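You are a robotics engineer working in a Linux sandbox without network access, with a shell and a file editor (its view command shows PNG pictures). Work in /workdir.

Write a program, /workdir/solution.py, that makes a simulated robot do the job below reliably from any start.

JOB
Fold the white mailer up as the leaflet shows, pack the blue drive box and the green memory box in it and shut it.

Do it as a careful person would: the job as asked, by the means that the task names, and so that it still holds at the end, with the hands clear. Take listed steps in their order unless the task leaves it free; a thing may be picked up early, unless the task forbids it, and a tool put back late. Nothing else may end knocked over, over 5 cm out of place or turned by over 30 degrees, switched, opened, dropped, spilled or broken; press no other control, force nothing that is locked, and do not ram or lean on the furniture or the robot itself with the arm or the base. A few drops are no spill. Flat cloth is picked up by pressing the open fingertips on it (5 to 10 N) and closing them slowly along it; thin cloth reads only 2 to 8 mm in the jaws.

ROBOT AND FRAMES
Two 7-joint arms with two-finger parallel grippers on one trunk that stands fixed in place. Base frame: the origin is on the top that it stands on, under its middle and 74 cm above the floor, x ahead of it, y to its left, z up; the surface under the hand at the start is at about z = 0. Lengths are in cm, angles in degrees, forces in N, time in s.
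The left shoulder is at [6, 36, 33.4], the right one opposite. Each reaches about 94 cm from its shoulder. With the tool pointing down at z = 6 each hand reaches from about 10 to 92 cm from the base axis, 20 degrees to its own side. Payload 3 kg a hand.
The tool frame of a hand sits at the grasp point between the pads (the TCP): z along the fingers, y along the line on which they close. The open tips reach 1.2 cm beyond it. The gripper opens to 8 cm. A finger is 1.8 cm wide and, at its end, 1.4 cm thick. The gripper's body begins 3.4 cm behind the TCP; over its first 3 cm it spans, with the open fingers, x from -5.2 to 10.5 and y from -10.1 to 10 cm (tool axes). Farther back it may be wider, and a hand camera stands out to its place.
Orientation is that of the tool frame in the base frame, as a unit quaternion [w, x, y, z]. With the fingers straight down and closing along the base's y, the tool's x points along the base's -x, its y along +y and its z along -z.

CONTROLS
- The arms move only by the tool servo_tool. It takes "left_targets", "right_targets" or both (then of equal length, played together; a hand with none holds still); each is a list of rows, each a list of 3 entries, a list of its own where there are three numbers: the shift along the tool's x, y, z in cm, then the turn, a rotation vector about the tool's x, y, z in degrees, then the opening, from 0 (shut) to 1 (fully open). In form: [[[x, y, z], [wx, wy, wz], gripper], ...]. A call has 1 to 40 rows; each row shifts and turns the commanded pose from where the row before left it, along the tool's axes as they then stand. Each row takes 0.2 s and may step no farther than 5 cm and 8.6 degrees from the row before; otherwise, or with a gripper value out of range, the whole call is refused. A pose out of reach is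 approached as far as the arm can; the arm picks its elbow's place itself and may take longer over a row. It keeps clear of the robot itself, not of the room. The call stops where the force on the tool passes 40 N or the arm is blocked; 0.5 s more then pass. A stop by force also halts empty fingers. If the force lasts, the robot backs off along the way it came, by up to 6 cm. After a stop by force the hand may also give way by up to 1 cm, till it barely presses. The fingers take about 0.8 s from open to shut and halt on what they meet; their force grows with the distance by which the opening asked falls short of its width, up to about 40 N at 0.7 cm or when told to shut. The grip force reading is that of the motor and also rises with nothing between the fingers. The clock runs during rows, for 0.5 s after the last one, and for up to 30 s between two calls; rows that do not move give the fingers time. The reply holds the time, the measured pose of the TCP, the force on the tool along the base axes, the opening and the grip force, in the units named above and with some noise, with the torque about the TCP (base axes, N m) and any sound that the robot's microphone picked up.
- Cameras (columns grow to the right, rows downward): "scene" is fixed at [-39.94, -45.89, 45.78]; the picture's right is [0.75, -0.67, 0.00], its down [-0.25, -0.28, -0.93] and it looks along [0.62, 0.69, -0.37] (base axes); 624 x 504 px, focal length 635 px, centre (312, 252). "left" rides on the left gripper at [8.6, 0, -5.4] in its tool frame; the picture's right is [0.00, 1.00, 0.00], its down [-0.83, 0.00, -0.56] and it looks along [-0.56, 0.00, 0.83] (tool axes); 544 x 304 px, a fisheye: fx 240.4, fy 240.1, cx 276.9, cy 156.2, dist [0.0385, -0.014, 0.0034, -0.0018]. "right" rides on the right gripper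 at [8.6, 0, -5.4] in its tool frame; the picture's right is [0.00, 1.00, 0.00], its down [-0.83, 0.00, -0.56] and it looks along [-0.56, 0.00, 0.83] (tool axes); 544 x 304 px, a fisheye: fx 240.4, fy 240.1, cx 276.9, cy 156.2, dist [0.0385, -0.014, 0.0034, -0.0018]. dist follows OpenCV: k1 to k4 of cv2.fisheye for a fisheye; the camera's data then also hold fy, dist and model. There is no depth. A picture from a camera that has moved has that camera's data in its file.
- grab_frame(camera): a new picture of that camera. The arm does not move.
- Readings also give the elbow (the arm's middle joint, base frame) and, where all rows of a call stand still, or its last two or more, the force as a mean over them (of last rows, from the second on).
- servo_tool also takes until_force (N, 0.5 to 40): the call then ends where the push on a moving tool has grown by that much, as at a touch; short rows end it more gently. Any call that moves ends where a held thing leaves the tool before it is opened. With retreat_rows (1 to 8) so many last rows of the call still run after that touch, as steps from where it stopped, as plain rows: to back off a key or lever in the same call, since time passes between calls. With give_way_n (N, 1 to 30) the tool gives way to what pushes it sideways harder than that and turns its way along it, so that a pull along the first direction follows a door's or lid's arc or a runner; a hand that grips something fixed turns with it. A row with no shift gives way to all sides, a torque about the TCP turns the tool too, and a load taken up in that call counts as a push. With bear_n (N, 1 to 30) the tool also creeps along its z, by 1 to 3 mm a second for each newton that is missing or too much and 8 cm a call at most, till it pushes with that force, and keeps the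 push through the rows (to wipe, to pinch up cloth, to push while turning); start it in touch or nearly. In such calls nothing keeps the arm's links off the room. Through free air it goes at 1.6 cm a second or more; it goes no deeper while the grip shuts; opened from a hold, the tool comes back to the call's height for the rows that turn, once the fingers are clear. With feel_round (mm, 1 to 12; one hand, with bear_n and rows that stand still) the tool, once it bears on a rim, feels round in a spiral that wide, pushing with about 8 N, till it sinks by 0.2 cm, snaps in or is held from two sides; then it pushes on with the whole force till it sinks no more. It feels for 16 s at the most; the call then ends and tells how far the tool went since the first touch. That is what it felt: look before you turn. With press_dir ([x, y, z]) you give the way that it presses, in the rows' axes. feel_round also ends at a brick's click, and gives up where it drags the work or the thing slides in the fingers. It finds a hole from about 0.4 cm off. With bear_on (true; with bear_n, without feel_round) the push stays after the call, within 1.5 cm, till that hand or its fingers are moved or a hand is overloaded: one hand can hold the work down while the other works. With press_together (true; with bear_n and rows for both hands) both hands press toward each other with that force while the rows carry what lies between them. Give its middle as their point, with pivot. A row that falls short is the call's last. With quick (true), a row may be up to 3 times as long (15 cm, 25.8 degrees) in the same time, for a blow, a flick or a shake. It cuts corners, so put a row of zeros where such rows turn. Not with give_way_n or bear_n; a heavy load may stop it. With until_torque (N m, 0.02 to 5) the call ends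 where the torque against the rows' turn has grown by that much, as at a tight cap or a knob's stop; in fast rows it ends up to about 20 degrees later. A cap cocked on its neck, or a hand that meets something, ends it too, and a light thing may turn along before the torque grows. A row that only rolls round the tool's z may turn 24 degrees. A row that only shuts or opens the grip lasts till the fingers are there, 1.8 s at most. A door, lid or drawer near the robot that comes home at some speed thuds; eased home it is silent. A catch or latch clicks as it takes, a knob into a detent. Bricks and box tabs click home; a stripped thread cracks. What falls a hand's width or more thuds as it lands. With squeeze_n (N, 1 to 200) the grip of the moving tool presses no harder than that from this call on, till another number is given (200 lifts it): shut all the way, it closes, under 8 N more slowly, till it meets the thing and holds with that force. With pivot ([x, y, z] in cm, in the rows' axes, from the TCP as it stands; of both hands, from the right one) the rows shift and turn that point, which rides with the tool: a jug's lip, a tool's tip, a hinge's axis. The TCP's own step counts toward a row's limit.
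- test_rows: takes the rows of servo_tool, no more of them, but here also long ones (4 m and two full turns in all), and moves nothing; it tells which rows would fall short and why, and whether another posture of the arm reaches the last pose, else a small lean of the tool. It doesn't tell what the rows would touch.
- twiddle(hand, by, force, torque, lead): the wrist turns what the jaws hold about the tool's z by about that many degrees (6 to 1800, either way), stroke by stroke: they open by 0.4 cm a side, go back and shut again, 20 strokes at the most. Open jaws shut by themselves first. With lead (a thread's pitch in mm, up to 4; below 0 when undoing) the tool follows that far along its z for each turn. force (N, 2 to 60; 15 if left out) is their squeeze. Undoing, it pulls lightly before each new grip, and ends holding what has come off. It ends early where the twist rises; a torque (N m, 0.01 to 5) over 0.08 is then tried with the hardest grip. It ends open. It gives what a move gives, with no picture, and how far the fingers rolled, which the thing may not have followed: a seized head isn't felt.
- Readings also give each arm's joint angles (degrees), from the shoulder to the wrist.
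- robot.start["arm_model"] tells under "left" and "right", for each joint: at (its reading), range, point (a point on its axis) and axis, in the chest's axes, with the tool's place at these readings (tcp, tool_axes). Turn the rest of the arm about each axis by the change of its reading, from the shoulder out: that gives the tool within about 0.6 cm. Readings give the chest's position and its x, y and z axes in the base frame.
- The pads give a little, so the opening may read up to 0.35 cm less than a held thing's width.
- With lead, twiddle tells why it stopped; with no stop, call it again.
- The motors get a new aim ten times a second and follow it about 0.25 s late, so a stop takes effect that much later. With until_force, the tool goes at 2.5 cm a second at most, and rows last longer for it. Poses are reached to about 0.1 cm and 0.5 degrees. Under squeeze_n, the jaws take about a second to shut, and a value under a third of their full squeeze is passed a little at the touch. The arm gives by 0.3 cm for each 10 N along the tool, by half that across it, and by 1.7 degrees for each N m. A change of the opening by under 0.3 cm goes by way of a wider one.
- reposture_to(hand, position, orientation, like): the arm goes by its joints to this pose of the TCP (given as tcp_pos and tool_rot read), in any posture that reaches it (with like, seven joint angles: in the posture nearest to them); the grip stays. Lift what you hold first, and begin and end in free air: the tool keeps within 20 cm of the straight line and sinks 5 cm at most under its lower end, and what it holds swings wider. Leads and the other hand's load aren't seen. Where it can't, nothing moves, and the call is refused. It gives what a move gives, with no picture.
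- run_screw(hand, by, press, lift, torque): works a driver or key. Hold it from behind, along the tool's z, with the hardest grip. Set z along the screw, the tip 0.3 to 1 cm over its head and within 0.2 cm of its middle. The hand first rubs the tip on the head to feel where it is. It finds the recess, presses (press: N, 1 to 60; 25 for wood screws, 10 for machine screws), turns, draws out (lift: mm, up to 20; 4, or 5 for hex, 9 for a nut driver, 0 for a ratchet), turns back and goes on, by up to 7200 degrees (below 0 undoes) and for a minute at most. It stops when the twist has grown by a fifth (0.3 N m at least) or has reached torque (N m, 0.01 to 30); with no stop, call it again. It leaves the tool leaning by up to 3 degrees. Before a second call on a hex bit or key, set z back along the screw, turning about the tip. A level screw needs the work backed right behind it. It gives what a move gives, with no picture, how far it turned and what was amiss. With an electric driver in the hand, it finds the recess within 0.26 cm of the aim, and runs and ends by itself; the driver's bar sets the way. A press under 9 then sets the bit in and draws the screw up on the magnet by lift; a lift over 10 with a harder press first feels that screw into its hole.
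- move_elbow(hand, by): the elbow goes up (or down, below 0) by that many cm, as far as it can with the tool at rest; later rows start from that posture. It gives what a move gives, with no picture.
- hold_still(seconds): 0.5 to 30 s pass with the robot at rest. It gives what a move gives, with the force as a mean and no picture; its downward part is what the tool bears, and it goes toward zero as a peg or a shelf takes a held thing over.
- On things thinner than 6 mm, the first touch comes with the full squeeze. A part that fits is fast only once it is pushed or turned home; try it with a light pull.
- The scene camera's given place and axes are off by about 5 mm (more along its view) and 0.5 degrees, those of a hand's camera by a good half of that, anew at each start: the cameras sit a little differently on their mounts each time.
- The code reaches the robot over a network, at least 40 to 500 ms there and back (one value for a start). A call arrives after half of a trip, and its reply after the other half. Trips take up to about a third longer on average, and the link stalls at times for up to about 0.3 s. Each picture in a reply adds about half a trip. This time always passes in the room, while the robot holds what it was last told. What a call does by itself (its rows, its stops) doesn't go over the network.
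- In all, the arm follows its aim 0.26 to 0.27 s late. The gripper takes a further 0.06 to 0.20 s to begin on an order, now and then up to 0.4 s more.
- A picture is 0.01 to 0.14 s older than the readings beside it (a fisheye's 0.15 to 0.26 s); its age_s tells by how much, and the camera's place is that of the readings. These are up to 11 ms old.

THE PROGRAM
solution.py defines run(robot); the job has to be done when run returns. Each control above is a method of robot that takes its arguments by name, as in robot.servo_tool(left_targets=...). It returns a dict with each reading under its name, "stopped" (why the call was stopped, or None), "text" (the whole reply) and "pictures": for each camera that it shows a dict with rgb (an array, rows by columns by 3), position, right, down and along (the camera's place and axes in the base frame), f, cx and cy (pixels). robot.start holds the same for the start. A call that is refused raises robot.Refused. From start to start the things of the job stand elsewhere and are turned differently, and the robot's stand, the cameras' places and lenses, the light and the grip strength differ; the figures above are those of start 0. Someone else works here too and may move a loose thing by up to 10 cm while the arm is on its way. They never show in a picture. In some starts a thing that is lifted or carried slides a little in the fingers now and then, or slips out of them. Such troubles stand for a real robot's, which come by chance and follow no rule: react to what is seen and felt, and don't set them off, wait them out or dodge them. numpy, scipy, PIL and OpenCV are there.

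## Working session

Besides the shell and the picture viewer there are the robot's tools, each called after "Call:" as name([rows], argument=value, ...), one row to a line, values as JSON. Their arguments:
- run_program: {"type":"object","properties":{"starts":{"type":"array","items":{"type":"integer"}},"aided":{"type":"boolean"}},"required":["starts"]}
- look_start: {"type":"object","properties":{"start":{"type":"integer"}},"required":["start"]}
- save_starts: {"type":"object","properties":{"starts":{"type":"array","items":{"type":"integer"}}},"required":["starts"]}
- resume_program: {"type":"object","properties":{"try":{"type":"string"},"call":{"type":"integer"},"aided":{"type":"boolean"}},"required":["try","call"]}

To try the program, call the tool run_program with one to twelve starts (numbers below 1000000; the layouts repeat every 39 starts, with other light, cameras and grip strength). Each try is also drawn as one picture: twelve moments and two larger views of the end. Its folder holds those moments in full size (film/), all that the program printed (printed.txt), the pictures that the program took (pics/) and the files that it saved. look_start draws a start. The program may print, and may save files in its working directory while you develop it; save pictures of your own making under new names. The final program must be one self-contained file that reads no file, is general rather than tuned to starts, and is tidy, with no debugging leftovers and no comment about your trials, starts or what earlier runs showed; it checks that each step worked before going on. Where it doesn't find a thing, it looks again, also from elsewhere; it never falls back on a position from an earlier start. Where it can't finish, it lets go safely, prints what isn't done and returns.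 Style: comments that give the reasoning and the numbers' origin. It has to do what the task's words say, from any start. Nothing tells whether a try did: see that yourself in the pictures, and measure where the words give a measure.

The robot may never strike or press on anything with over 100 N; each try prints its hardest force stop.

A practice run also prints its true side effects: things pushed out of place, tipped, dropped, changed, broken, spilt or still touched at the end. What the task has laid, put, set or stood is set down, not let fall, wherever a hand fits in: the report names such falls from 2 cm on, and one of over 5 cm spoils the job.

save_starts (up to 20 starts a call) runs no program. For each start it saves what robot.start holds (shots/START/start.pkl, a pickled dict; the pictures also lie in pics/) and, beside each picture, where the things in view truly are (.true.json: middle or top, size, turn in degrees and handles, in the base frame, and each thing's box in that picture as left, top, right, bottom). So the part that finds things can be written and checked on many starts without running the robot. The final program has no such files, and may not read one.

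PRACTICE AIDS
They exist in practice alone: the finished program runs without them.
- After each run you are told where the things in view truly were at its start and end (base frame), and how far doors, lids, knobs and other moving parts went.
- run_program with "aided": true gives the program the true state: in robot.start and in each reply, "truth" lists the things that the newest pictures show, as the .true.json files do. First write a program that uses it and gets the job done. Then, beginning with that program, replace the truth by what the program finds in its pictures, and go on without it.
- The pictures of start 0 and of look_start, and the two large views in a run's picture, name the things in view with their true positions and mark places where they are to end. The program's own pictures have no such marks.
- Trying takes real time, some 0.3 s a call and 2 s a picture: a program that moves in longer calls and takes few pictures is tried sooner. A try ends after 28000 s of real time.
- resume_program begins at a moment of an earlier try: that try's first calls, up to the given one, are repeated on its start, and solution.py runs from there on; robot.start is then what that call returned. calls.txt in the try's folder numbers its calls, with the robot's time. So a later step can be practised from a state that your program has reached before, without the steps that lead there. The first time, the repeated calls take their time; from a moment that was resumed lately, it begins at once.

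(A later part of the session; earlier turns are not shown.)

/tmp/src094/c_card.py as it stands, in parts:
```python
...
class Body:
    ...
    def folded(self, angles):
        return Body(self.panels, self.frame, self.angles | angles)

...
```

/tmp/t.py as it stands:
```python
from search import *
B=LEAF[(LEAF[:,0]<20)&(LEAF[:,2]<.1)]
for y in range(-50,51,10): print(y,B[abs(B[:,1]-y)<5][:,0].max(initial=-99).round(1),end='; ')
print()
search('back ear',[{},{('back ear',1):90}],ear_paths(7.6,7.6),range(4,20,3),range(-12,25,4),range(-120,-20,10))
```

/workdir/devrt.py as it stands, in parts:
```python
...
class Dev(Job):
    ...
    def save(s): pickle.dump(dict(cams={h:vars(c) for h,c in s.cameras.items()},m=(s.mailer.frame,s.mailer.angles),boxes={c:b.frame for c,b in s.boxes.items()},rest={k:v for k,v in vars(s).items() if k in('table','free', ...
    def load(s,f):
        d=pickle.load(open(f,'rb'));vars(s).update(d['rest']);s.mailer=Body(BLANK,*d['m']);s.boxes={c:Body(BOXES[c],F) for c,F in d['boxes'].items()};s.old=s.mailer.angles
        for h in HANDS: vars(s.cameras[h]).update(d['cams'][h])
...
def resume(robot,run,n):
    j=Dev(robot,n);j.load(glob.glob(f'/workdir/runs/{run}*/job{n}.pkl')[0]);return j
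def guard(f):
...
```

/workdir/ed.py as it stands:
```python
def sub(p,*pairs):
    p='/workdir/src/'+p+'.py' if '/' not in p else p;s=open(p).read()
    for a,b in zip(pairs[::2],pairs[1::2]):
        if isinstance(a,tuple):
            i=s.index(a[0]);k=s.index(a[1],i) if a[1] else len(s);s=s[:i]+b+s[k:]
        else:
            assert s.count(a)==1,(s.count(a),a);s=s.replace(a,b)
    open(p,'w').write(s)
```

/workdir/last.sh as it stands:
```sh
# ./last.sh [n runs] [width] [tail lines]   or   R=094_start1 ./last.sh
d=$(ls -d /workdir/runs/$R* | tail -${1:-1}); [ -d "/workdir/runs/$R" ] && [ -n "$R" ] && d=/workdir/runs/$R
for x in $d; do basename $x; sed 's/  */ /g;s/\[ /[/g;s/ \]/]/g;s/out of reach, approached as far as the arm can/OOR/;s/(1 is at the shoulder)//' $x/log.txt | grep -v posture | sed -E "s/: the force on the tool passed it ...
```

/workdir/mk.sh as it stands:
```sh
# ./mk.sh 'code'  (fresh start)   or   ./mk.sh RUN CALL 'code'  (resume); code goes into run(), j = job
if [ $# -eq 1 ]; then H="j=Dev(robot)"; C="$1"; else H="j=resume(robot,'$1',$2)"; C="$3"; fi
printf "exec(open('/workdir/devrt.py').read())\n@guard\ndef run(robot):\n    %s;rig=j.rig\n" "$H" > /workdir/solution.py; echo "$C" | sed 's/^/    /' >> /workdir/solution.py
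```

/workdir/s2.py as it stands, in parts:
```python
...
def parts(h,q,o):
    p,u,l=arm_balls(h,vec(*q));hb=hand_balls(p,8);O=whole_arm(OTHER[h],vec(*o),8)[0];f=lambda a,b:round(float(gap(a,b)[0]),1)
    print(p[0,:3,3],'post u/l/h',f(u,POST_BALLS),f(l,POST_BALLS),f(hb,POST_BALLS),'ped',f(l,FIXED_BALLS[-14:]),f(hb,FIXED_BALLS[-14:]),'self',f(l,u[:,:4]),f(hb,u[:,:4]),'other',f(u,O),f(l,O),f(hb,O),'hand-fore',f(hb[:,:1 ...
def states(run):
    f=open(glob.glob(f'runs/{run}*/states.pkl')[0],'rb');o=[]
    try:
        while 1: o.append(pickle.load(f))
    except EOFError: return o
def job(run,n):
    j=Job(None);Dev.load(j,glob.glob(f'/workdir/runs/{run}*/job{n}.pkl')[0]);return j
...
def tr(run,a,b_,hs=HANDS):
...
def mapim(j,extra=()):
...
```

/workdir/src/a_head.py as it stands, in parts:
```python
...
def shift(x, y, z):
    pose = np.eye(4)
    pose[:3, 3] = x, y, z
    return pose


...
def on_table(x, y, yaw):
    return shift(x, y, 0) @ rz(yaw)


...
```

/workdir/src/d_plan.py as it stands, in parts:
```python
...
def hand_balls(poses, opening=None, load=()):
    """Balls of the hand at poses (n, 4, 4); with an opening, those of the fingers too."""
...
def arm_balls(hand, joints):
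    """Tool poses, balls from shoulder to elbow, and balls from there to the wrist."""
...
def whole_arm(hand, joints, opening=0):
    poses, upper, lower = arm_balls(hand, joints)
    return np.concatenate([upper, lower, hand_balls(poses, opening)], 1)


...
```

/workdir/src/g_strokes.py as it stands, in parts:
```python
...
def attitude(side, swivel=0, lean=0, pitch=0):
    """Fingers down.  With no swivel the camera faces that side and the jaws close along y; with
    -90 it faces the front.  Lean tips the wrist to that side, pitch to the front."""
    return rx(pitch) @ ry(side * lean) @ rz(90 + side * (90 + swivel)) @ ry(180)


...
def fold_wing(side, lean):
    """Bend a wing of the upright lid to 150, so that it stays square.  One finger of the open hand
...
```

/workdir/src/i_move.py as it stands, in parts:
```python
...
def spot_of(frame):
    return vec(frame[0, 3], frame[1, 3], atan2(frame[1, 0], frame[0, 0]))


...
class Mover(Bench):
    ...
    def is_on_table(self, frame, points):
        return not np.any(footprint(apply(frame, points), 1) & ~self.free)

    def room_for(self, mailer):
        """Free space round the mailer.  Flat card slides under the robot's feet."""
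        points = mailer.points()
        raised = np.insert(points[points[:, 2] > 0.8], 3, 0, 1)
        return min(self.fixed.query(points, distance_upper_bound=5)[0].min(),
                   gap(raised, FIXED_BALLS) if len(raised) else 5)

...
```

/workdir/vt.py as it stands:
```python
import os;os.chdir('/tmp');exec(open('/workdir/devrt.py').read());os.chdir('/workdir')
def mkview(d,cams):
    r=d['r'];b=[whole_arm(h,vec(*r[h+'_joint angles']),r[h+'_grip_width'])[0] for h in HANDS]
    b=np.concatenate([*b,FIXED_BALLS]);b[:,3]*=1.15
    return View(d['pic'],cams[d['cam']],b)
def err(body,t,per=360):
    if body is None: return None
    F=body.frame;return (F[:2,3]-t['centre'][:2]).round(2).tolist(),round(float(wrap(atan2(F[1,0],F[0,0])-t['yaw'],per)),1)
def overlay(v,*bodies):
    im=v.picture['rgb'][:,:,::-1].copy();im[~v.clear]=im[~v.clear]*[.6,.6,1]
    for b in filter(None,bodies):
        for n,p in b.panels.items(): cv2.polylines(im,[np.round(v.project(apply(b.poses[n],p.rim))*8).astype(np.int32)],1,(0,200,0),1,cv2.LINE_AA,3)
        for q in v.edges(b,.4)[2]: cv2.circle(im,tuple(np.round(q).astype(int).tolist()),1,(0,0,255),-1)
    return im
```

```bash
cd /workdir && cat > /tmp/e.py <<'E'
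import sys;sys.path.insert(0,'/workdir')
from ed import sub
sub('g_strokes',('def fold_wing','def fold_tuck'),'''def fold_wing(side, lean):
    """Bend a wing of the upright lid to 150, so that it stays square.  One finger of the open hand
    pushes it: it begins low and far out and rubs toward the crease, else the lid would bend
    instead.  Half way the hand swivels, so that its body passes in front of the tuck flap."""
    def at(x, y, swivel=0, pitch=15, z=10.5, stride=0.6):
        pose = shift(side * x, y, z) @ attitude(side, swivel - 90, lean, pitch)
        return Way(pose @ shift(0, np.sign(side * pose[0, 1]) * (4 + FINGER[1] / 2), -TIP), 8, stride)

    stroke = [at(15.2, 8.6, 0, -4, 11.8), at(12.7, 8.7, 0, -4, stride=1), at(12.7, 7.2, 0, -4),
              at(12.3, 5.3, 15, -2), at(11.7, 4.1, 38, 4), at(10.9, 3.5, 45, 9), at(9.5, 3, 45),
              at(8.4, 2.9, 32), at(7.4, 3, 14), at(6.2, 3.3), at(5, 4.35)]
    stroke += stroke[-1:] * DWELL
    return stroke + [at(6.1, 3.1), at(7.8, 2), at(10, 2), at(12, 0.7, z=13.8, stride=2)]


''')
E
python3 /tmp/e.py; R=095_start0 ./last.sh 1 150 | grep -v stopped | sed -n '19,32p'; cat > t2.py <<'E'
from s2 import *
tr('095_start0',199,217);tr('095_start0',227,244,['left']);tr('095_start0',253,266,['left']);tr('095_start0',282,285)
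print();tr('095_start2',228,245,['left']);tr('095_start2',261,264)
E
python3 t2.py; ./mk.sh 095_start2/ 343 'j.look();j.once();j.trace(1);j.wing(1);j.trace(0);j.tuck();j.shut();j.stand_back();log("END",A(j.spy.ang))'; sed -i "s#/workdir/runs/{run}\*/job#/workdir/runs/{run}/job#" devrt.py
```

```text
199 t543 L2.9 see [27. 4.5 107.5] rt90 | lbe76 lfe78
224 t585 R2.6 see [27.4 4.7 107.5] lo4 | lbe76 lfe78
! again 224 lifting a side
! 244 lifting a side: the left hand met nothing where it should
251 t630 R2.6 see [27.9 5. 106.9] | lbe76 lfe78
! again 251 lifting a side
276 t684 R2.7 see [28.4 5.4 107.] lo29 | lt7 lo22
 287>> heard: click, click
301 t746 R2.4 r22:0.39 see [28.4 5.6 106.8] lo91 lt89 li90 |
301 <transfer green R1.5 tilt0 [48. -19. 175.] [28. 6. 107.]
314 t780 R2.5 see [28.4 5.7 106.9] |
314 <transfer blue L1.1 tilt0 [42. 43. 134.] [28. 6. 107.]
327 t814 L1.9 see [28.5 5.6 106.1] |
333 t828 R2.0 see [27.9 10. 119.8] |
200 l[-1.1 -5.4 26.8] F[0 0 0] w3.2/0 
201 l[ 6.2 -6.3 8.4] F[1 0 0] w3.2/0 
202 l[ 6.2 -6.3 8.4] F[0 1 1] w3.2/0 r[-23. -0.4 4.2] F[0 0 0] w8.0/0 
203 l[ 6.2 -5.9 4. ] F[1 1 0] w0.3/40 r[-23. -0.4 4.2] F[0 0 0] w8.0/0 stopped in row 9 (
204 l[ 6.2 -6. 4. ] F[-1 0 0] w0.3/40 r[-23. -0.4 4.2] F[-1 -1 1] w8.0/0 
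205 l[ 6.2 -6. 4. ] F[ 0 -1 0] w0.3/40 r[-23. -0.4 4.2] F[-1 1 1] w8.0/0 stopped in row 4 (
206 l[ 6.2 -6. 4. ] F[0 1 1] w0.3/40 r[-23. -0.4 4.2] F[ 0 0 -1] w8.0/0 
207 l[ 6.2 -6.1 4. ] F[-1 0 0] w0.3/40 r[-23. -0.4 4.2] F[0 0 0] w8.0/0 stopped in row 3 (
208 l[ 6.2 -6.1 4. ] F[-1 -1 0] w0.3/40 r[-23. -0.4 4.2] F[-1 0 0] w8.0/0 
209 l[ 6.2 -6.2 4. ] F[0 0 1] w0.3/40 r[-23. -0.4 4.2] F[-1 -1 0] w8.0/0 stopped in row 4 (
210 l[ 6.2 -6.2 4. ] F[ 1 0 -1] w0.3/40 r[-23. -0.4 4.2] F[ 0 0 -1] w8.0/0 
211 l[ 6.2 -6.3 4. ] F[ 0 -1 7] w0.3/40 r[-23. -0.4 4.2] F[0 1 0] w8.0/0 stopped in row 4 (
212 l[ 6.2 -6.3 4. ] F[0 1 0] w0.3/40 r[-23. -0.4 4.2] F[ 0 0 -1] w8.0/0 
213 l[ 6.2 -6.2 4. ] F[1 0 0] w0.3/40 r[-23. -0.4 4.2] F[1 0 0] w8.0/0 stopped in row 3 (
214 l[ 6.2 -6.2 4. ] F[0 0 1] w0.3/40 r[-23. -0.4 4.2] F[ 0 0 -1] w8.0/0 
215 l[ 6.2 -6.3 4. ] F[ 0 -1 2] w0.3/40 r[-23. -0.4 4.2] F[-1 0 1] w8.0/0 stopped in row 3 (
216 l[ 6.2 -6.3 4.1] F[-1 -2 2] w0.3/40 r[-23. -0.4 4.3] F[1 1 0] w8.0/0 
217 l[ 6.2 -6.4 4. ] F[-1 -1 0] w0.3/40 r[-23. -0.4 4.3] F[0 0 0] w8.0/0 stopped in row 4 (
227 l[ 6.2 -6.3 8.5] F[0 0 0] w1.8/0 
228 l[ 6.2 -5.9 4. ] F[0 0 1] w0.3/40 stopped in row 9 (
229 l[ 6.2 -5.9 4. ] F[ 1 -1 3] w0.3/40 
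230 l[ 6.2 -5.9 4. ] F[-1 0 0] w0.3/40 stopped in row 3 (
231 l[ 6.2 -5.9 4. ] F[1 2 1] w0.3/40 
232 l[ 6.1 -6. 4. ] F[-2 -1 0] w0.3/40 
233 l[ 6.1 -6.2 4. ] F[ 0 -1 1] w0.3/41 stopped in row 3 (
234 l[ 6.1 -6.2 4. ] F[ 0 -1 1] w0.3/40 
235 l[ 6.1 -6.3 4. ] F[ 0 -2 2] w0.3/40 stopped in row 3 (
236 l[ 6.1 -6.3 3.9] F[-2 0 1] w0.3/39 
237 l[ 6.1 -6.3 3.9] F[0 0 0] w0.3/41 stopped in row 3 (
238 l[ 6.1 -6.3 3.9] F[0 1 1] w0.3/40 
239 l[ 6.1 -6.3 3.9] F[ 0 -1 1] w0.3/40 stopped in row 3 (
240 l[ 6.1 -6.3 3.9] F[-1 -1 -1] w0.3/40 
241 l[ 6.1 -6.5 3.9] F[1 0 1] w0.3/40 stopped in row 4 (
242 l[ 6.1 -6.5 3.9] F[-1 0 0] w0.3/40 
243 l[ 6.1 -6.6 3.9] F[-1 -1 0] w0.3/40 stopped in row 3 (
244 l[ 6.1 -6.5 3.9] F[2 1 9] w0.3/40 
253 l[ 6.2 -6.3 8.5] F[ 0 -1 0] w1.8/0 
254 l[ 6.2 -6.3 8.5] F[0 0 1] w1.8/0 
255 l[ 6.3 -6. 4. ] F[-1 -1 1] w0.3/40 stopped in row 9 (
256 l[ 6.3 -6.1 4. ] F[0 0 0] w0.3/41 
257 l[ 6.4 -6.1 4. ] F[ 0 0 -1] w0.3/41 stopped in row 3 (
258 l[ 6.4 -6.1 4. ] F[0 1 1] w0.3/40 
259 l[ 6.4 -6.2 4. ] F[ 2 2 18] w0.3/39 
260 l[ 6.4 -6.2 4. ] F[ 3 0 10] w0.3/40 
261 l[ 6.4 -6.2 4. ] F[ 3 -1 3] w0.3/40 
262 l[ 6.3 -6.2 4. ] F[0 0 1] w0.3/40 stopped in row 1 (
263 l[ 6.4 -6.1 3.9] F[ 1 -1 1] w0.3/40 stopped in row 1 (
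264 l[ 6.4 -6.1 3.9] F[0 1 0] w0.3/40 
265 l[ 6.4 -6.2 3.9] F[2 0 1] w0.3/39 
266 l[ 6.5 -6.2 4. ] F[ 4 -1 1] w0.3/40 
282 l[ 6.3 -5.9 4.1] F[ 2 2 12] w0.3/40 r[-7.9 -0.4 5.5] F[ 0 -1 4] w5.0/0 
283 l[ 6.5 -6. 4.1] F[ 6 -1 2] w0.3/40 r[-8.2 -0.4 2.5] F[-8 2 8] w0.9/36 stopped in row 13 
284 l[ 6.3 -6. 4.1] F[1 1 1] w0.3/40 r[-8.3 -0.4 2.5] F[-1 -1 0] w0.9/40 stopped in row 3 (
285 l[ 6.4 -6. 4. ] F[5 0 2] w0.3/40 r[-8.2 -0.4 2.4] F[-5 4 9] w0.9/40 

228 l[-0.9 -7.1 14.7] F[-1 0 0] w3.0/0 
229 l[ 6.2 -6.3 8.5] F[0 0 0] w3.0/0 
230 l[ 6.2 -5.9 4.1] F[ 0 -1 1] w0.3/43 stopped in row 9 (
231 l[ 6.2 -5.9 4. ] F[1 0 0] w0.3/43 
232 l[ 6.2 -5.9 4. ] F[0 0 0] w0.3/43 stopped in row 4 (
233 l[ 6.2 -5.9 4.1] F[-1 0 1] w0.3/43 
234 l[ 6.2 -5.9 4.1] F[ 1 -1 3] w0.3/43 stopped in row 3 (
235 l[ 6.2 -5.9 4. ] F[1 1 3] w0.3/43 
236 l[ 6.1 -6. 4. ] F[ 1 0 -1] w0.3/43 stopped in row 3 (
237 l[ 6.1 -6. 4. ] F[1 0 1] w0.3/43 
238 l[ 6.1 -6.1 4. ] F[1 0 0] w0.3/43 stopped in row 3 (
239 l[ 6. -6.1 4. ] F[ 0 -2 1] w0.3/43 
240 l[ 6. -6.2 4. ] F[0 0 0] w0.3/43 stopped in row 3 (
241 l[ 6. -6.1 4. ] F[-1 -1 0] w0.3/43 
242 l[ 5.9 -6.2 3.9] F[ 1 -1 0] w0.3/43 stopped in row 3 (
243 l[ 6. -6.1 3.9] F[3 0 9] w0.3/43 
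244 l[ 6. -6.1 3.9] F[0 0 0] w0.3/43 
245 l[ 6.1 -6.1 3.9] F[ 5 -1 1] w0.3/43 
261 l[ 6.3 -5.9 4.1] F[ 1 1 15] w0.3/43 r[-7.8 -0.4 5.5] F[0 1 3] w5.0/0 
262 l[ 6.5 -5.9 4.1] F[ 8 -1 4] w0.3/43 r[-8.1 -0.3 2.5] F[-6 1 4] w0.9/43 stopped in row 13 
263 l[ 6.5 -6. 4.1] F[ 2 -1 4] w0.3/43 r[-8.2 -0.3 2.5] F[-3 1 2] w0.9/43 stopped in row 3 (
264 l[ 6.5 -5.9 4.1] F[-1 0 0] w0.3/43 r[-8.1 -0.3 2.5] F[-3 1 7] w0.9/43 
```

Call:
resume_program(try="095_start2", call=343, aided=true)

```text
start 2: the program ran to its end; ended at 1173 s after 66 calls; force stops 9, the hardest at 40 N; side effects: none; picture: runs/096_start2/film.png
truly, at the start (base frame, cm): white mailer middle [8.0, 16.6, 0.2], turned -52.0 degrees; blue drive box middle [24.2, 47.7, 0.8], turned 112.0 degrees; white mailer inside top [8.3, 16.8, 0.3], turned -52.0 degrees; green memory box middle [16.5, -11.6, 0.8], turned 101.0 degrees; mailer leaflet middle [45.6, 26.5, 13.3], turned -76.0 degrees; insulating tape middle [61.0, -16.0, 1.0], turned -90.0 degrees; white mailer right lid wing middle [27.2, 19.0, 0.2], turned to 0.0 degrees (shut 90.0, open 0.0); mug middle [58.0, -30.0, 4.8], turned -50.0 degrees
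truly, at the end (base frame, cm): mailer leaflet middle [45.6, 26.5, 13.3], turned -76.0 degrees; white mailer left wall top middle [26.2, -17.9, 6.1], turned to 88.5 degrees (shut 90.0, open 0.0); white mailer left outer wall middle [26.3, -18.2, 3.1], turned to 89.5 degrees (shut 90.0, open 0.0); white mailer left lid wing middle [26.0, -17.0, 3.9], turned to 92.0 degrees (shut 90.0, open 0.0); white mailer left inner wall middle [26.1, -17.5, 3.2], turned to 90.8 degrees (shut 90.0, open 0.0)
truly, parts that move: white mailer right lid wing turns from 90 (shut) to 0 (open) degrees: 0 at the start, 0 to 164 on the way, 94.7 at the end; white mailer tuck flap turns from 90 (shut) to 0 (open) degrees: -0 at the start, -1.1 to 100.5 on the way, 90.6 at the end; white mailer left lid wing turns from 90 (shut) to 0 (open) degrees: 0 at the start, -0.2 to 159.8 on the way, 92 at the end; white mailer lid turns from 90 (shut) to 0 (open) degrees: -0 at the start, -1.3 to 88.3 on the way, 88.3 at the end; white mailer right back ear turns from 90 (shut) to 0 (open) degrees: 0 at the start, 0 to 143.9 on the way, 89.5 at the end; white mailer back wall turns from 90 (shut) to 0 (open) degrees: -0 at the start, -0 to 91.3 on the way, 91.3 at the end; white mailer right outer wall turns from 90 (shut) to 0 (open) degrees: -0 at the start, -0 to 90.4 on the way, 89.5 at the end; white mailer right wall top turns from 90 (shut) to 0 (open) degrees: 0 at the start, 0 to 89.6 on the way, 86.6 at the end
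```

```bash
cd /workdir; ./last.sh 1 130 | cut -c1-130; cat > t2.py <<'E'
from s2 import *
for r in('095_start1/','095_start2/'):
  f=open('runs/'+r+'states.pkl','rb');o=[]
  try:
    while 1:
      s=pickle.load(f);o+=[s[h+'_grip_force'] for h in HANDS if .7<s[h+'_grip_width']<1.1]
  except EOFError: print(r,o)
j=job('095_start6',114)
for sp in [spot_of(j.mailer.frame)]+LID_NEAR:
    F=on_table(*sp);print(sp,[round(j.room_for(j.mailer.at(F).folded(a)),1) for a in({}, {('front ear',-1):82})],j.is_on_table(F,[(-14,-7.7,0)]))
k=job('095_start32',0) if 0 else None
cv2.imwrite('/tmp/a.png',mapim(j))
E
python3 t2.py; ls runs/095_start32/*.pkl | head -5; head -c 900 runs/095_start32/log.txt
```

```text
096_start2
345 t999 see [27.7 -9.4 60.5] | L-1 lt86 B88
350 w0 o2 r:[-3.4 -6.3 8.4] F[-0. 0. 0.] w3.2 L-1 lt86 rt87 li93 B88
351 w1 o-0 r:[-3.4 -5.9 4.1] F[0. 1. 0.] w3.2 
352 w3 o0 r:[-3.4 -5.9 4.2] F[-1. 0. 2.] w0.3 
353 w0 o1 l:[19.7 8.5 10.9] F[-0. 0. 0.] w8.0 
354 w1 o1 l:[17.3 8.5 9.5] F[0. -0. 0.] w8.0 
355 w2 o1 l:[17.2 7.1 9.6] F[-0. -0. 0.] w8.0 
356 w3 o0 l:[16.7 6.5 9.5] F[1. 2. 0.] w8.0 rw12
357 w4 o3 l:[15.3 7.1 10.] F[1. 3. -1.] w8.0 tilt1 rw27
358 w5 o0 l:[14.2 6.8 10.3] F[1. 3. 1.] w8.0 tilt1 rw44
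359 w6 o2 l:[12.8 6.3 10.6] F[3. 2. -1.] w8.0 tilt1 rw82
360 w7 o2 l:[12.3 5.4 10.4] F[2. 1. 1.] w8.0 rw104
361 w8 o4 l:[11.9 4.3 9.9] F[3. 0. 1.] w8.0 rw122
362 w9 o3 l:[10.8 3.4 9.5] F[2. -1. 1.] w8.0 rw142
363 w30 o2 l:[9.6 4.5 9.6] F[1. -0. -1.] w8.0 rw164
364 w31 o1 l:[10.7 3.3 9.6] F[1. -0. 0.] w8.0 rw138
365 w32 o2 l:[12.4 2.2 9.6] F[0. -1. -0.] w8.0 rw106
366 w33 o0 l:[14.6 2.2 9.6] F[1. 1. -1.] w8.0 rw95
367 w34 o2 l:[16.5 0.9 12.9] F[0. 0. 0.] w8.0 
368 w2 o-1 r:[-3.4 -5.8 4.2] F[-0. -0. -0.] w3.2 
375 t1057 L2.1 see [27.7 -9.5 60.4] rw95 | L0 lt86
383 t1079 R2.7 see [23.7 -9.7 104.5] | true [-0. -0.3 0.5] L1 lt86
395 t1114 L2.8 see [23.8 -9.7 104.7] T25 |
408 t1169 L2.8 see [24.6 -9.5 104.5] L94 T84 | true [-0. 0.6 0.5] T91 L88 B91
END T91 lw92 L88 rw95 lt88 rt87 F84 li91 lo90 B91 ro90 ri93
095_start1/ [11.8, 11.1, 11.8, 11.9, 11.1, 11.7, 11.3]
095_start2/ [24.4, 42.8, 43.0, 42.6, 18.1]
[ 19.4  -5.8 129.8] [np.float64(1.2), np.float64(1.2)] True
[ 32.  -3. 110.] [np.float64(5.4), np.float64(5.4)] False
[ 32.  -3. 100.] [np.float64(5.0), np.float64(5.0)] False
[ 32. -10. 110.] [np.float64(5.6), np.float64(5.6)] False
[ 32. -10. 100.] [np.float64(6.9), np.float64(6.9)] False
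[ 30.  -3. 110.] [np.float64(4.0), np.float64(4.0)] False
[ 30.  -3. 100.] [np.float64(3.6), np.float64(3.6)] False
[ 30. -10. 110.] [np.float64(4.4), np.float64(4.4)] False
[ 30. -10. 100.] [np.float64(5.1), np.float64(5.1)] False
[ 27.  -3. 110.] [np.float64(1.1), np.float64(1.1)] False
[ 27.  -3. 100.] [np.float64(1.5), np.float64(1.5)] False
[ 27. -10. 110.] [np.float64(2.3), np.float64(2.3)] False
[ 27. -10. 100.] [np.float64(2.1), np.float64(2.1)] False
[ 25. -10. 110.] [np.float64(1.3), np.float64(1.3)] False
[ 22.  -8. 120.] [np.float64(1.8), np.float64(1.8)] False
[ 22.  -8. 130.] [np.float64(0.7), np.float64(0.7)] False
[ 22.  -6. 120.] [np.float64(0.2), np.float64(0.2)] False
[ 22.  -6. 130.] [np.float64(2.6), np.float64(2.6)] False
[ 21.  -8. 120.] [np.float64(1.6), np.float64(1.6)] False
[ 21.  -8. 130.] [np.float64(0.4), np.float64(0.4)] False
[ 21.  -6. 120.] [np.float64(0.2), np.float64(0.2)] False
[ 21.  -6. 130.] [np.float64(2.1), np.float64(2.1)] False
[ 19.  -8. 120.] [np.float64(0.5), np.float64(0.5)] True
[ 19.  -8. 130.] [np.float64(-0.2), np.float64(-0.2)] True
[ 19.  -6. 120.] [np.float64(-1.0), np.float64(-1.0)] True
[ 19.  -6. 130.] [np.float64(1.4), np.float64(1.4)] True
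runs/095_start32/pic005.pkl
runs/095_start32/pic007.pkl
runs/095_start32/pic010.pkl
runs/095_start32/pic012.pkl
runs/095_start32/pic014.pkl
17 <transfer green right 1.0 tilt42 [ -0.  22. 133.] [31. 28. 90.]
  REFUSED it found no way there; nothing moved right [70.9, 18.4, 1.9, 140.5, 64.7, 36.4, 38.6] [94.0, 23.0, -0.0, 129.0, 104.0, 26.0, 43.0] [-15.4, -30.0, 2.9, 141.2, -6.0, 101.8, -12.9]
  REFUSED it found no way there; nothing moved right [70.9, 18.4, 1.9, 140.5, 64.7, 36.4, 38.6] [94.0, 23.0, -0.0, 129.0, 104.0, 26.0, 43.0] [-15.4, -30.0, 2.9, 141.2, -6.0, 101.8, -12.9]
  REFUSED it found no way there; nothing moved right [70.9, 18.4, 1.9, 140.5, 64.7, 36.4, 38.6] [94.0, 23.0, -0.0, 129.0, 104.0, 26.0, 43.0] [-15.4, -30.0, 2.9, 141.2, -6.0, 101.8, -12.9]
  REFUSED it found no way there; nothing moved right [70.9, 18.4, 1.9, 140.5, 64.7, 36.4, 38.6] [94.0, 23.0, -0.0, 129.0, 104.0, 26.0, 43.0] [-15.4, -30.0, 2.9, 141.2, -6.0, 101.8, -12.9]
  REFUSED it found no way there; nothing moved right [70.9, 18.4, 1.9, 140.5, 64.
```

```bash
cd /workdir && cat t.py | cut -c1-250; cat > t2.py <<'E'
from s2 import *
import ast
seen=set()
for f in sorted(glob.glob('runs/09[4-5]*/log.txt')):
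    for l in open(f):
        if 'REFUSED' in l and '[' in l:
            a=[ast.literal_eval(x) for x in re.findall(r'\[[^\]]*\]',l)];h='left' if ' left ' in l else 'right'
            k=tuple(np.round(np.array(a[1])/6))
            if k in seen: continue
            seen.add(k);print(f[5:16],h,a[1],end=' ');parts(h,a[1],a[2])
E
python3 t2.py
```

```text
from s2 import *
import sys
class J(Job):
    def transfer(s,c,p):
        ta,pu=p.taking,p.putting;T=np.array([w.pose[:3,3] for w in p.flight]);off=sum(not s.is_on_table(np.eye(4),[t]) for t in T)
        s.o.append(f'<{c[0]}{ta.hand[0]}{acos(-ta.stroke[0].pose[2,2]):.0f}'+(f'z{T[:,2].max():.0f}' if T[:,2].max()>14 else '')+'!'*off+('>' if pu.frame is s.mailer.frame else ' %.0f,%.0f>'%tuple(pu.frame[:2,3])));s.boxes[c]=s.boxes[c].at(pu.frame)
    def search_box(s,c): s.o[-1]='<drag%s %s>'%(s.o[-1],spot_of(s.boxes[c].frame).round()[:2])
    def snap(s,h): pass
    def spot_box(s,*a): return True
    def back_off(s): pass
    def look(s,m=None,unsure=None):
        s.rig.clicks+=2
        if m: s.mailer=m
        if m and not unsure: s.o[-1]=('(%.0f,%.0f,%.0f)'%tuple(spot_of(m.frame)) if len(sys.argv)>2 else 'm')+(s.o[-1] if float(s.o[-1])<1 else '')
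        elif m and float(s.o[-1])>1.4: s.o[-1]='.'
        return [0]
    def carry_out(s,p):
        if p.rating<-.5: raise Mishap('no room')
        s.o.append(f'{p.rating:.1f}')
import vt;vt.print_inside=lambda *a:9
def mk(s,cls=J):
    T=things(s);j=cls(type("R",(),{"clicks":0}));j.o=[];fr=lambda t:on_table(*t['centre'][:2],t['yaw'])
    j.mailer=Body(BLANK,fr(T['white mailer']));j.boxes={c:Body(BOXES[c],fr(T[n]) if n in T else on_table(30,60,0)) for c,n in(('blue','blue drive box'),('green','green memory box'))}
    x,y=GRID[...,0],GRID[...,1];j.table=(abs(y-j.mailer.frame[1,3])<58)&((x>-7) if s in FA else (x<max(38,j.mailer.frame[0,3]+14)))
    L=leafpts(s) if s in FA else BACK;j.free=j.table&~footprint(L,2);j.fixed=cKDTree(L);return j
if __name__=='__main__':
  for s in eval(sys.argv[1]):
    j=mk(s);t=time.time();E=''
    try: j.fold_up();j.pack_both();j.close_up()
    except (Mishap,Unfinished) as e: E=e
    print(s,''.join(j.o),E,'%.0fs'%(time.time()-t),flush=True)
094_start0/ right [27.0, 7.0, 10.0, 155.0, 76.0, -5.0, 15.0] [ 44.1 -19.6  11.6] post u/l/h 22.2 29.7 30.8 ped 20.2 18.6 self 19.4 22.6 other 42.6 38.0 45.8 hand-fore 10.8
094_start0/ right [34.0, 16.0, -18.0, 153.0, 22.0, 13.0, -5.0] [ 45.7 -28.2   5.1] post u/l/h 22.5 33.8 37.8 ped 19.2 19.2 self 17.4 28.3 other 43.7 45.8 56.5 hand-fore 10.3
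094_start0/ right [26.0, 15.0, -11.0, 153.0, 14.0, 12.0, 1.0] [ 46.2 -27.5   5.5] post u/l/h 22.2 33.5 37.7 ped 19.4 19.8 self 16.8 29.6 other 45.0 45.8 56.1 hand-fore 10.7
094_start0/ right [28.0, 17.0, -13.0, 151.0, 16.0, 13.0, 1.0] [ 46.9 -27.7   4.9] post u/l/h 22.2 34.1 38.2 ped 20.1 20.6 self 17.5 30.4 other 44.6 46.2 57.0 hand-fore 10.7
094_start0/ right [37.0, 17.0, -20.0, 150.0, 24.0, 14.0, -5.0] [ 47.7 -27.    5.7] post u/l/h 22.7 34.7 38.4 ped 21.0 21.3 self 18.4 29.5 other 43.0 45.6 56.6 hand-fore 10.3
094_start10 left [-17.0, 5.0, 70.0, 160.0, 40.0, 2.0, -89.0] [33.8  5.  12.5] post u/l/h 23.5 18.6 18.4 ped 17.9 20.8 self 11.5 18.7 other 41.8 25.8 35.1 hand-fore 10.3
094_start10 right [-81.0, 11.0, 90.0, 163.0, 33.0, 46.0, -20.0] [ 30.6 -22.6  10.1] post u/l/h 29.4 38.5 28.3 ped 16.2 9.8 self 9.2 12.7 other 52.6 49.3 48.0 hand-fore 9.8
094_start10 right [-86.0, 26.0, 93.0, 166.0, 9.0, 38.0, -21.0] [ 30.2 -20.8  10.9] post u/l/h 28.7 35.7 25.9 ped 14.7 8.9 self 7.8 13.2 other 53.3 47.4 45.0 hand-fore 9.8
094_start10 right [-15.0, 54.0, 74.0, 126.0, -37.0, 66.0, -179.0] [27.7  5.6 12.7] post u/l/h 23.3 25.9 16.4 ped 26.6 20.2 self 20.0 32.8 other 44.4 24.3 19.8 hand-fore 11.1
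094_start3/ left [46.0, 11.0, -16.0, 163.0, 23.0, 8.0, 7.0] [37.4 22.   4.9] post u/l/h 23.3 24.3 27.6 ped 13.8 14.0 self 14.5 22.8 other 41.2 37.7 47.3 hand-fore 10.9
094_start3/ right [-4.0, 0.0, 19.0, 166.0, -81.0, 25.0, -1.0] [ 36.  -28.7   7.9] post u/l/h 22.6 32.1 28.8 ped 5.9 9.2 self 5.0 14.8 other 46.0 48.6 43.3 hand-fore 10.9
095_start32 right [94.0, 23.0, -0.0, 129.0, 104.0, 26.0, 43.0] [ 1.  19.8  9.5] post u/l/h 3.0 3.4 5.2 ped 8.8 1.2 self 26.2 32.8 other 22.0 2.4 9.5 hand-fore 14.0
095_start32 right [97.0, 23.0, -3.0, 129.0, 106.0, 26.0, -137.0] [ 1.2 19.9  9.6] post u/l/h 2.5 3.4 5.3 ped 8.8 1.4 self 26.1 32.6 other 21.9 2.4 10.2 hand-fore 14.0
095_start32 right [96.0, 23.0, -3.0, 129.0, 106.0, 26.0, 43.0] [ 2.2 20.   9.6] post u/l/h 3.1 3.9 5.4 ped 8.8 1.7 self 26.1 32.6 other 22.0 2.2 8.8 hand-fore 14.0
```

```bash
cd /workdir && cat > t2.py <<'E'
from s2 import *
R={k:[] for k in('postu','postl','posth','pedl','pedh','ou','ol','oh','osh')}
for d in sorted(glob.glob('runs/08*')+glob.glob('runs/09*')):
  try: f=open(d+'/states.pkl','rb')
  except: continue
  calls={int(l.split()[0]):l.split()[-1] for l in open(d+'/calls.txt') if l[0].isdigit()}
  try:
    while 1:
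      s=pickle.load(f)
      if calls.get(s['n'])!='reposture_to': continue
      for h in HANDS:
        p,u,l=arm_balls(h,vec(*s[h+'_joint angles']));hb=hand_balls(p,s[h+'_grip_width']);O=whole_arm(OTHER[h],vec(*s[OTHER[h]+'_joint angles']),8)[0];g=lambda a,b:round(float(gap(a,b)[0]),1)
        for k,v in zip(R,(g(u,POST_BALLS),g(l,POST_BALLS),g(hb,POST_BALLS),g(l,FIXED_BALLS[-12:]),g(hb,FIXED_BALLS[-12:]),g(u,O),g(l,O),g(hb,O),g(l,O[:4]))): R[k].append(v)
  except EOFError: pass
for k,v in R.items(): print(k,sorted(set(v))[:8])
E
python3 t2.py; python3 - <<'E'
from PIL import Image
Image.open('/workdir/runs/095_start32/pics/010_left.png').save('/tmp/a.png')
E
```

```text
postu [3.8, 4.0, 4.3, 4.6, 5.5, 5.7, 5.9, 6.0]
postl [1.1, 1.2, 2.5, 2.7, 3.4, 3.8, 3.9, 4.0]
posth [1.0, 1.8, 2.1, 2.2, 2.5, 2.8, 2.9, 3.2]
pedl [3.7, 4.5, 5.2, 5.5, 5.6, 5.8, 6.1, 6.7]
pedh [1.8, 2.0, 2.3, 2.6, 2.7, 2.8, 2.9, 3.0]
ou [2.0, 2.1, 3.4, 3.5, 3.6, 3.7, 3.8, 4.0]
ol [2.0, 2.1, 3.3, 3.4, 3.5, 3.6, 3.7, 3.8]
oh [1.9, 2.7, 2.8, 2.9, 3.0, 3.1, 3.3, 3.4]
osh [2.0, 2.1, 4.0, 4.1, 4.4, 4.6, 5.1, 5.3]Traceback (most recent call last):
  File "<stdin>", line 2, in <module>
    fp = builtins.open(filename, "rb")
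FileNotFoundError: [Errno 2] No such file or directory: '/workdir/runs/095_start32/pics/010_left.png'
```

View /tmp/a.png

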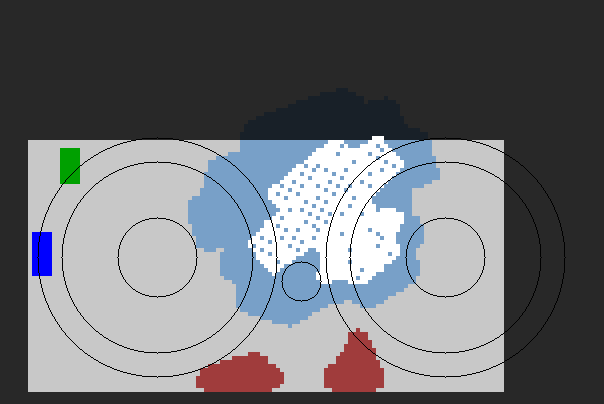

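```bash
cd /workdir && ls runs/095_start1/pics/*.png | tail -16 | xargs -n1 basename | tr '\n' ' '; python3 - <<'E'
from PIL import Image
import glob
fs=[glob.glob(f'/workdir/runs/095_start1/pics/{n}_*.png')[0] for n in(246,263,278)]+[sorted(glob.glob('/workdir/runs/095_start32/pics/*_left.png'))[2]]
im=Image.new('RGB',(1088,608))
for k,f in enumerate(fs): im.paste(Image.open(f),(k%2*544,k//2*304))
im.save('/tmp/a.png')
E
```

```text
255_right.png 259_right.png 269_right.png 273_left.png 283_left.png 290_left.png 308_left.png 324_right.png 330_left.png 344_right.png 358_right.png 369_right.png 383_left.png 390_right.png 402_left.png 415_left.png Traceback (most recent call last):
  File "<stdin>", line 3, in <module>
IndexError: list index out of range
```

View /tmp/a.png

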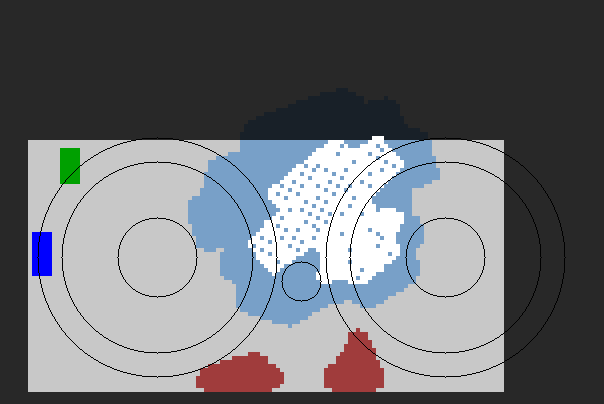

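```bash
cd /workdir && cat > pv.py <<'E'
"python3 pv.py run:n run:n ... -> /tmp/a.png"
import sys,pickle,os
from PIL import Image
if os.path.exists('/tmp/a.png'): os.remove('/tmp/a.png')
A=[a.split(':') for a in sys.argv[1:]];A=[(r,int(n)) for r,ns in A for n in ns.split(',')]
im=Image.new('RGB',(544*min(len(A),2),304*((len(A)+1)//2)))
for k,(r,n) in enumerate(A): im.paste(Image.fromarray(pickle.load(open(f'/workdir/runs/{r}/pic{n:03d}.pkl','rb'))['pic']['rgb']),(k%2*544,k//2*304))
im.save('/tmp/a.png')
E
python3 pv.py 095_start1:246,263,278 095_start32:7
```

```text
(no output)
```

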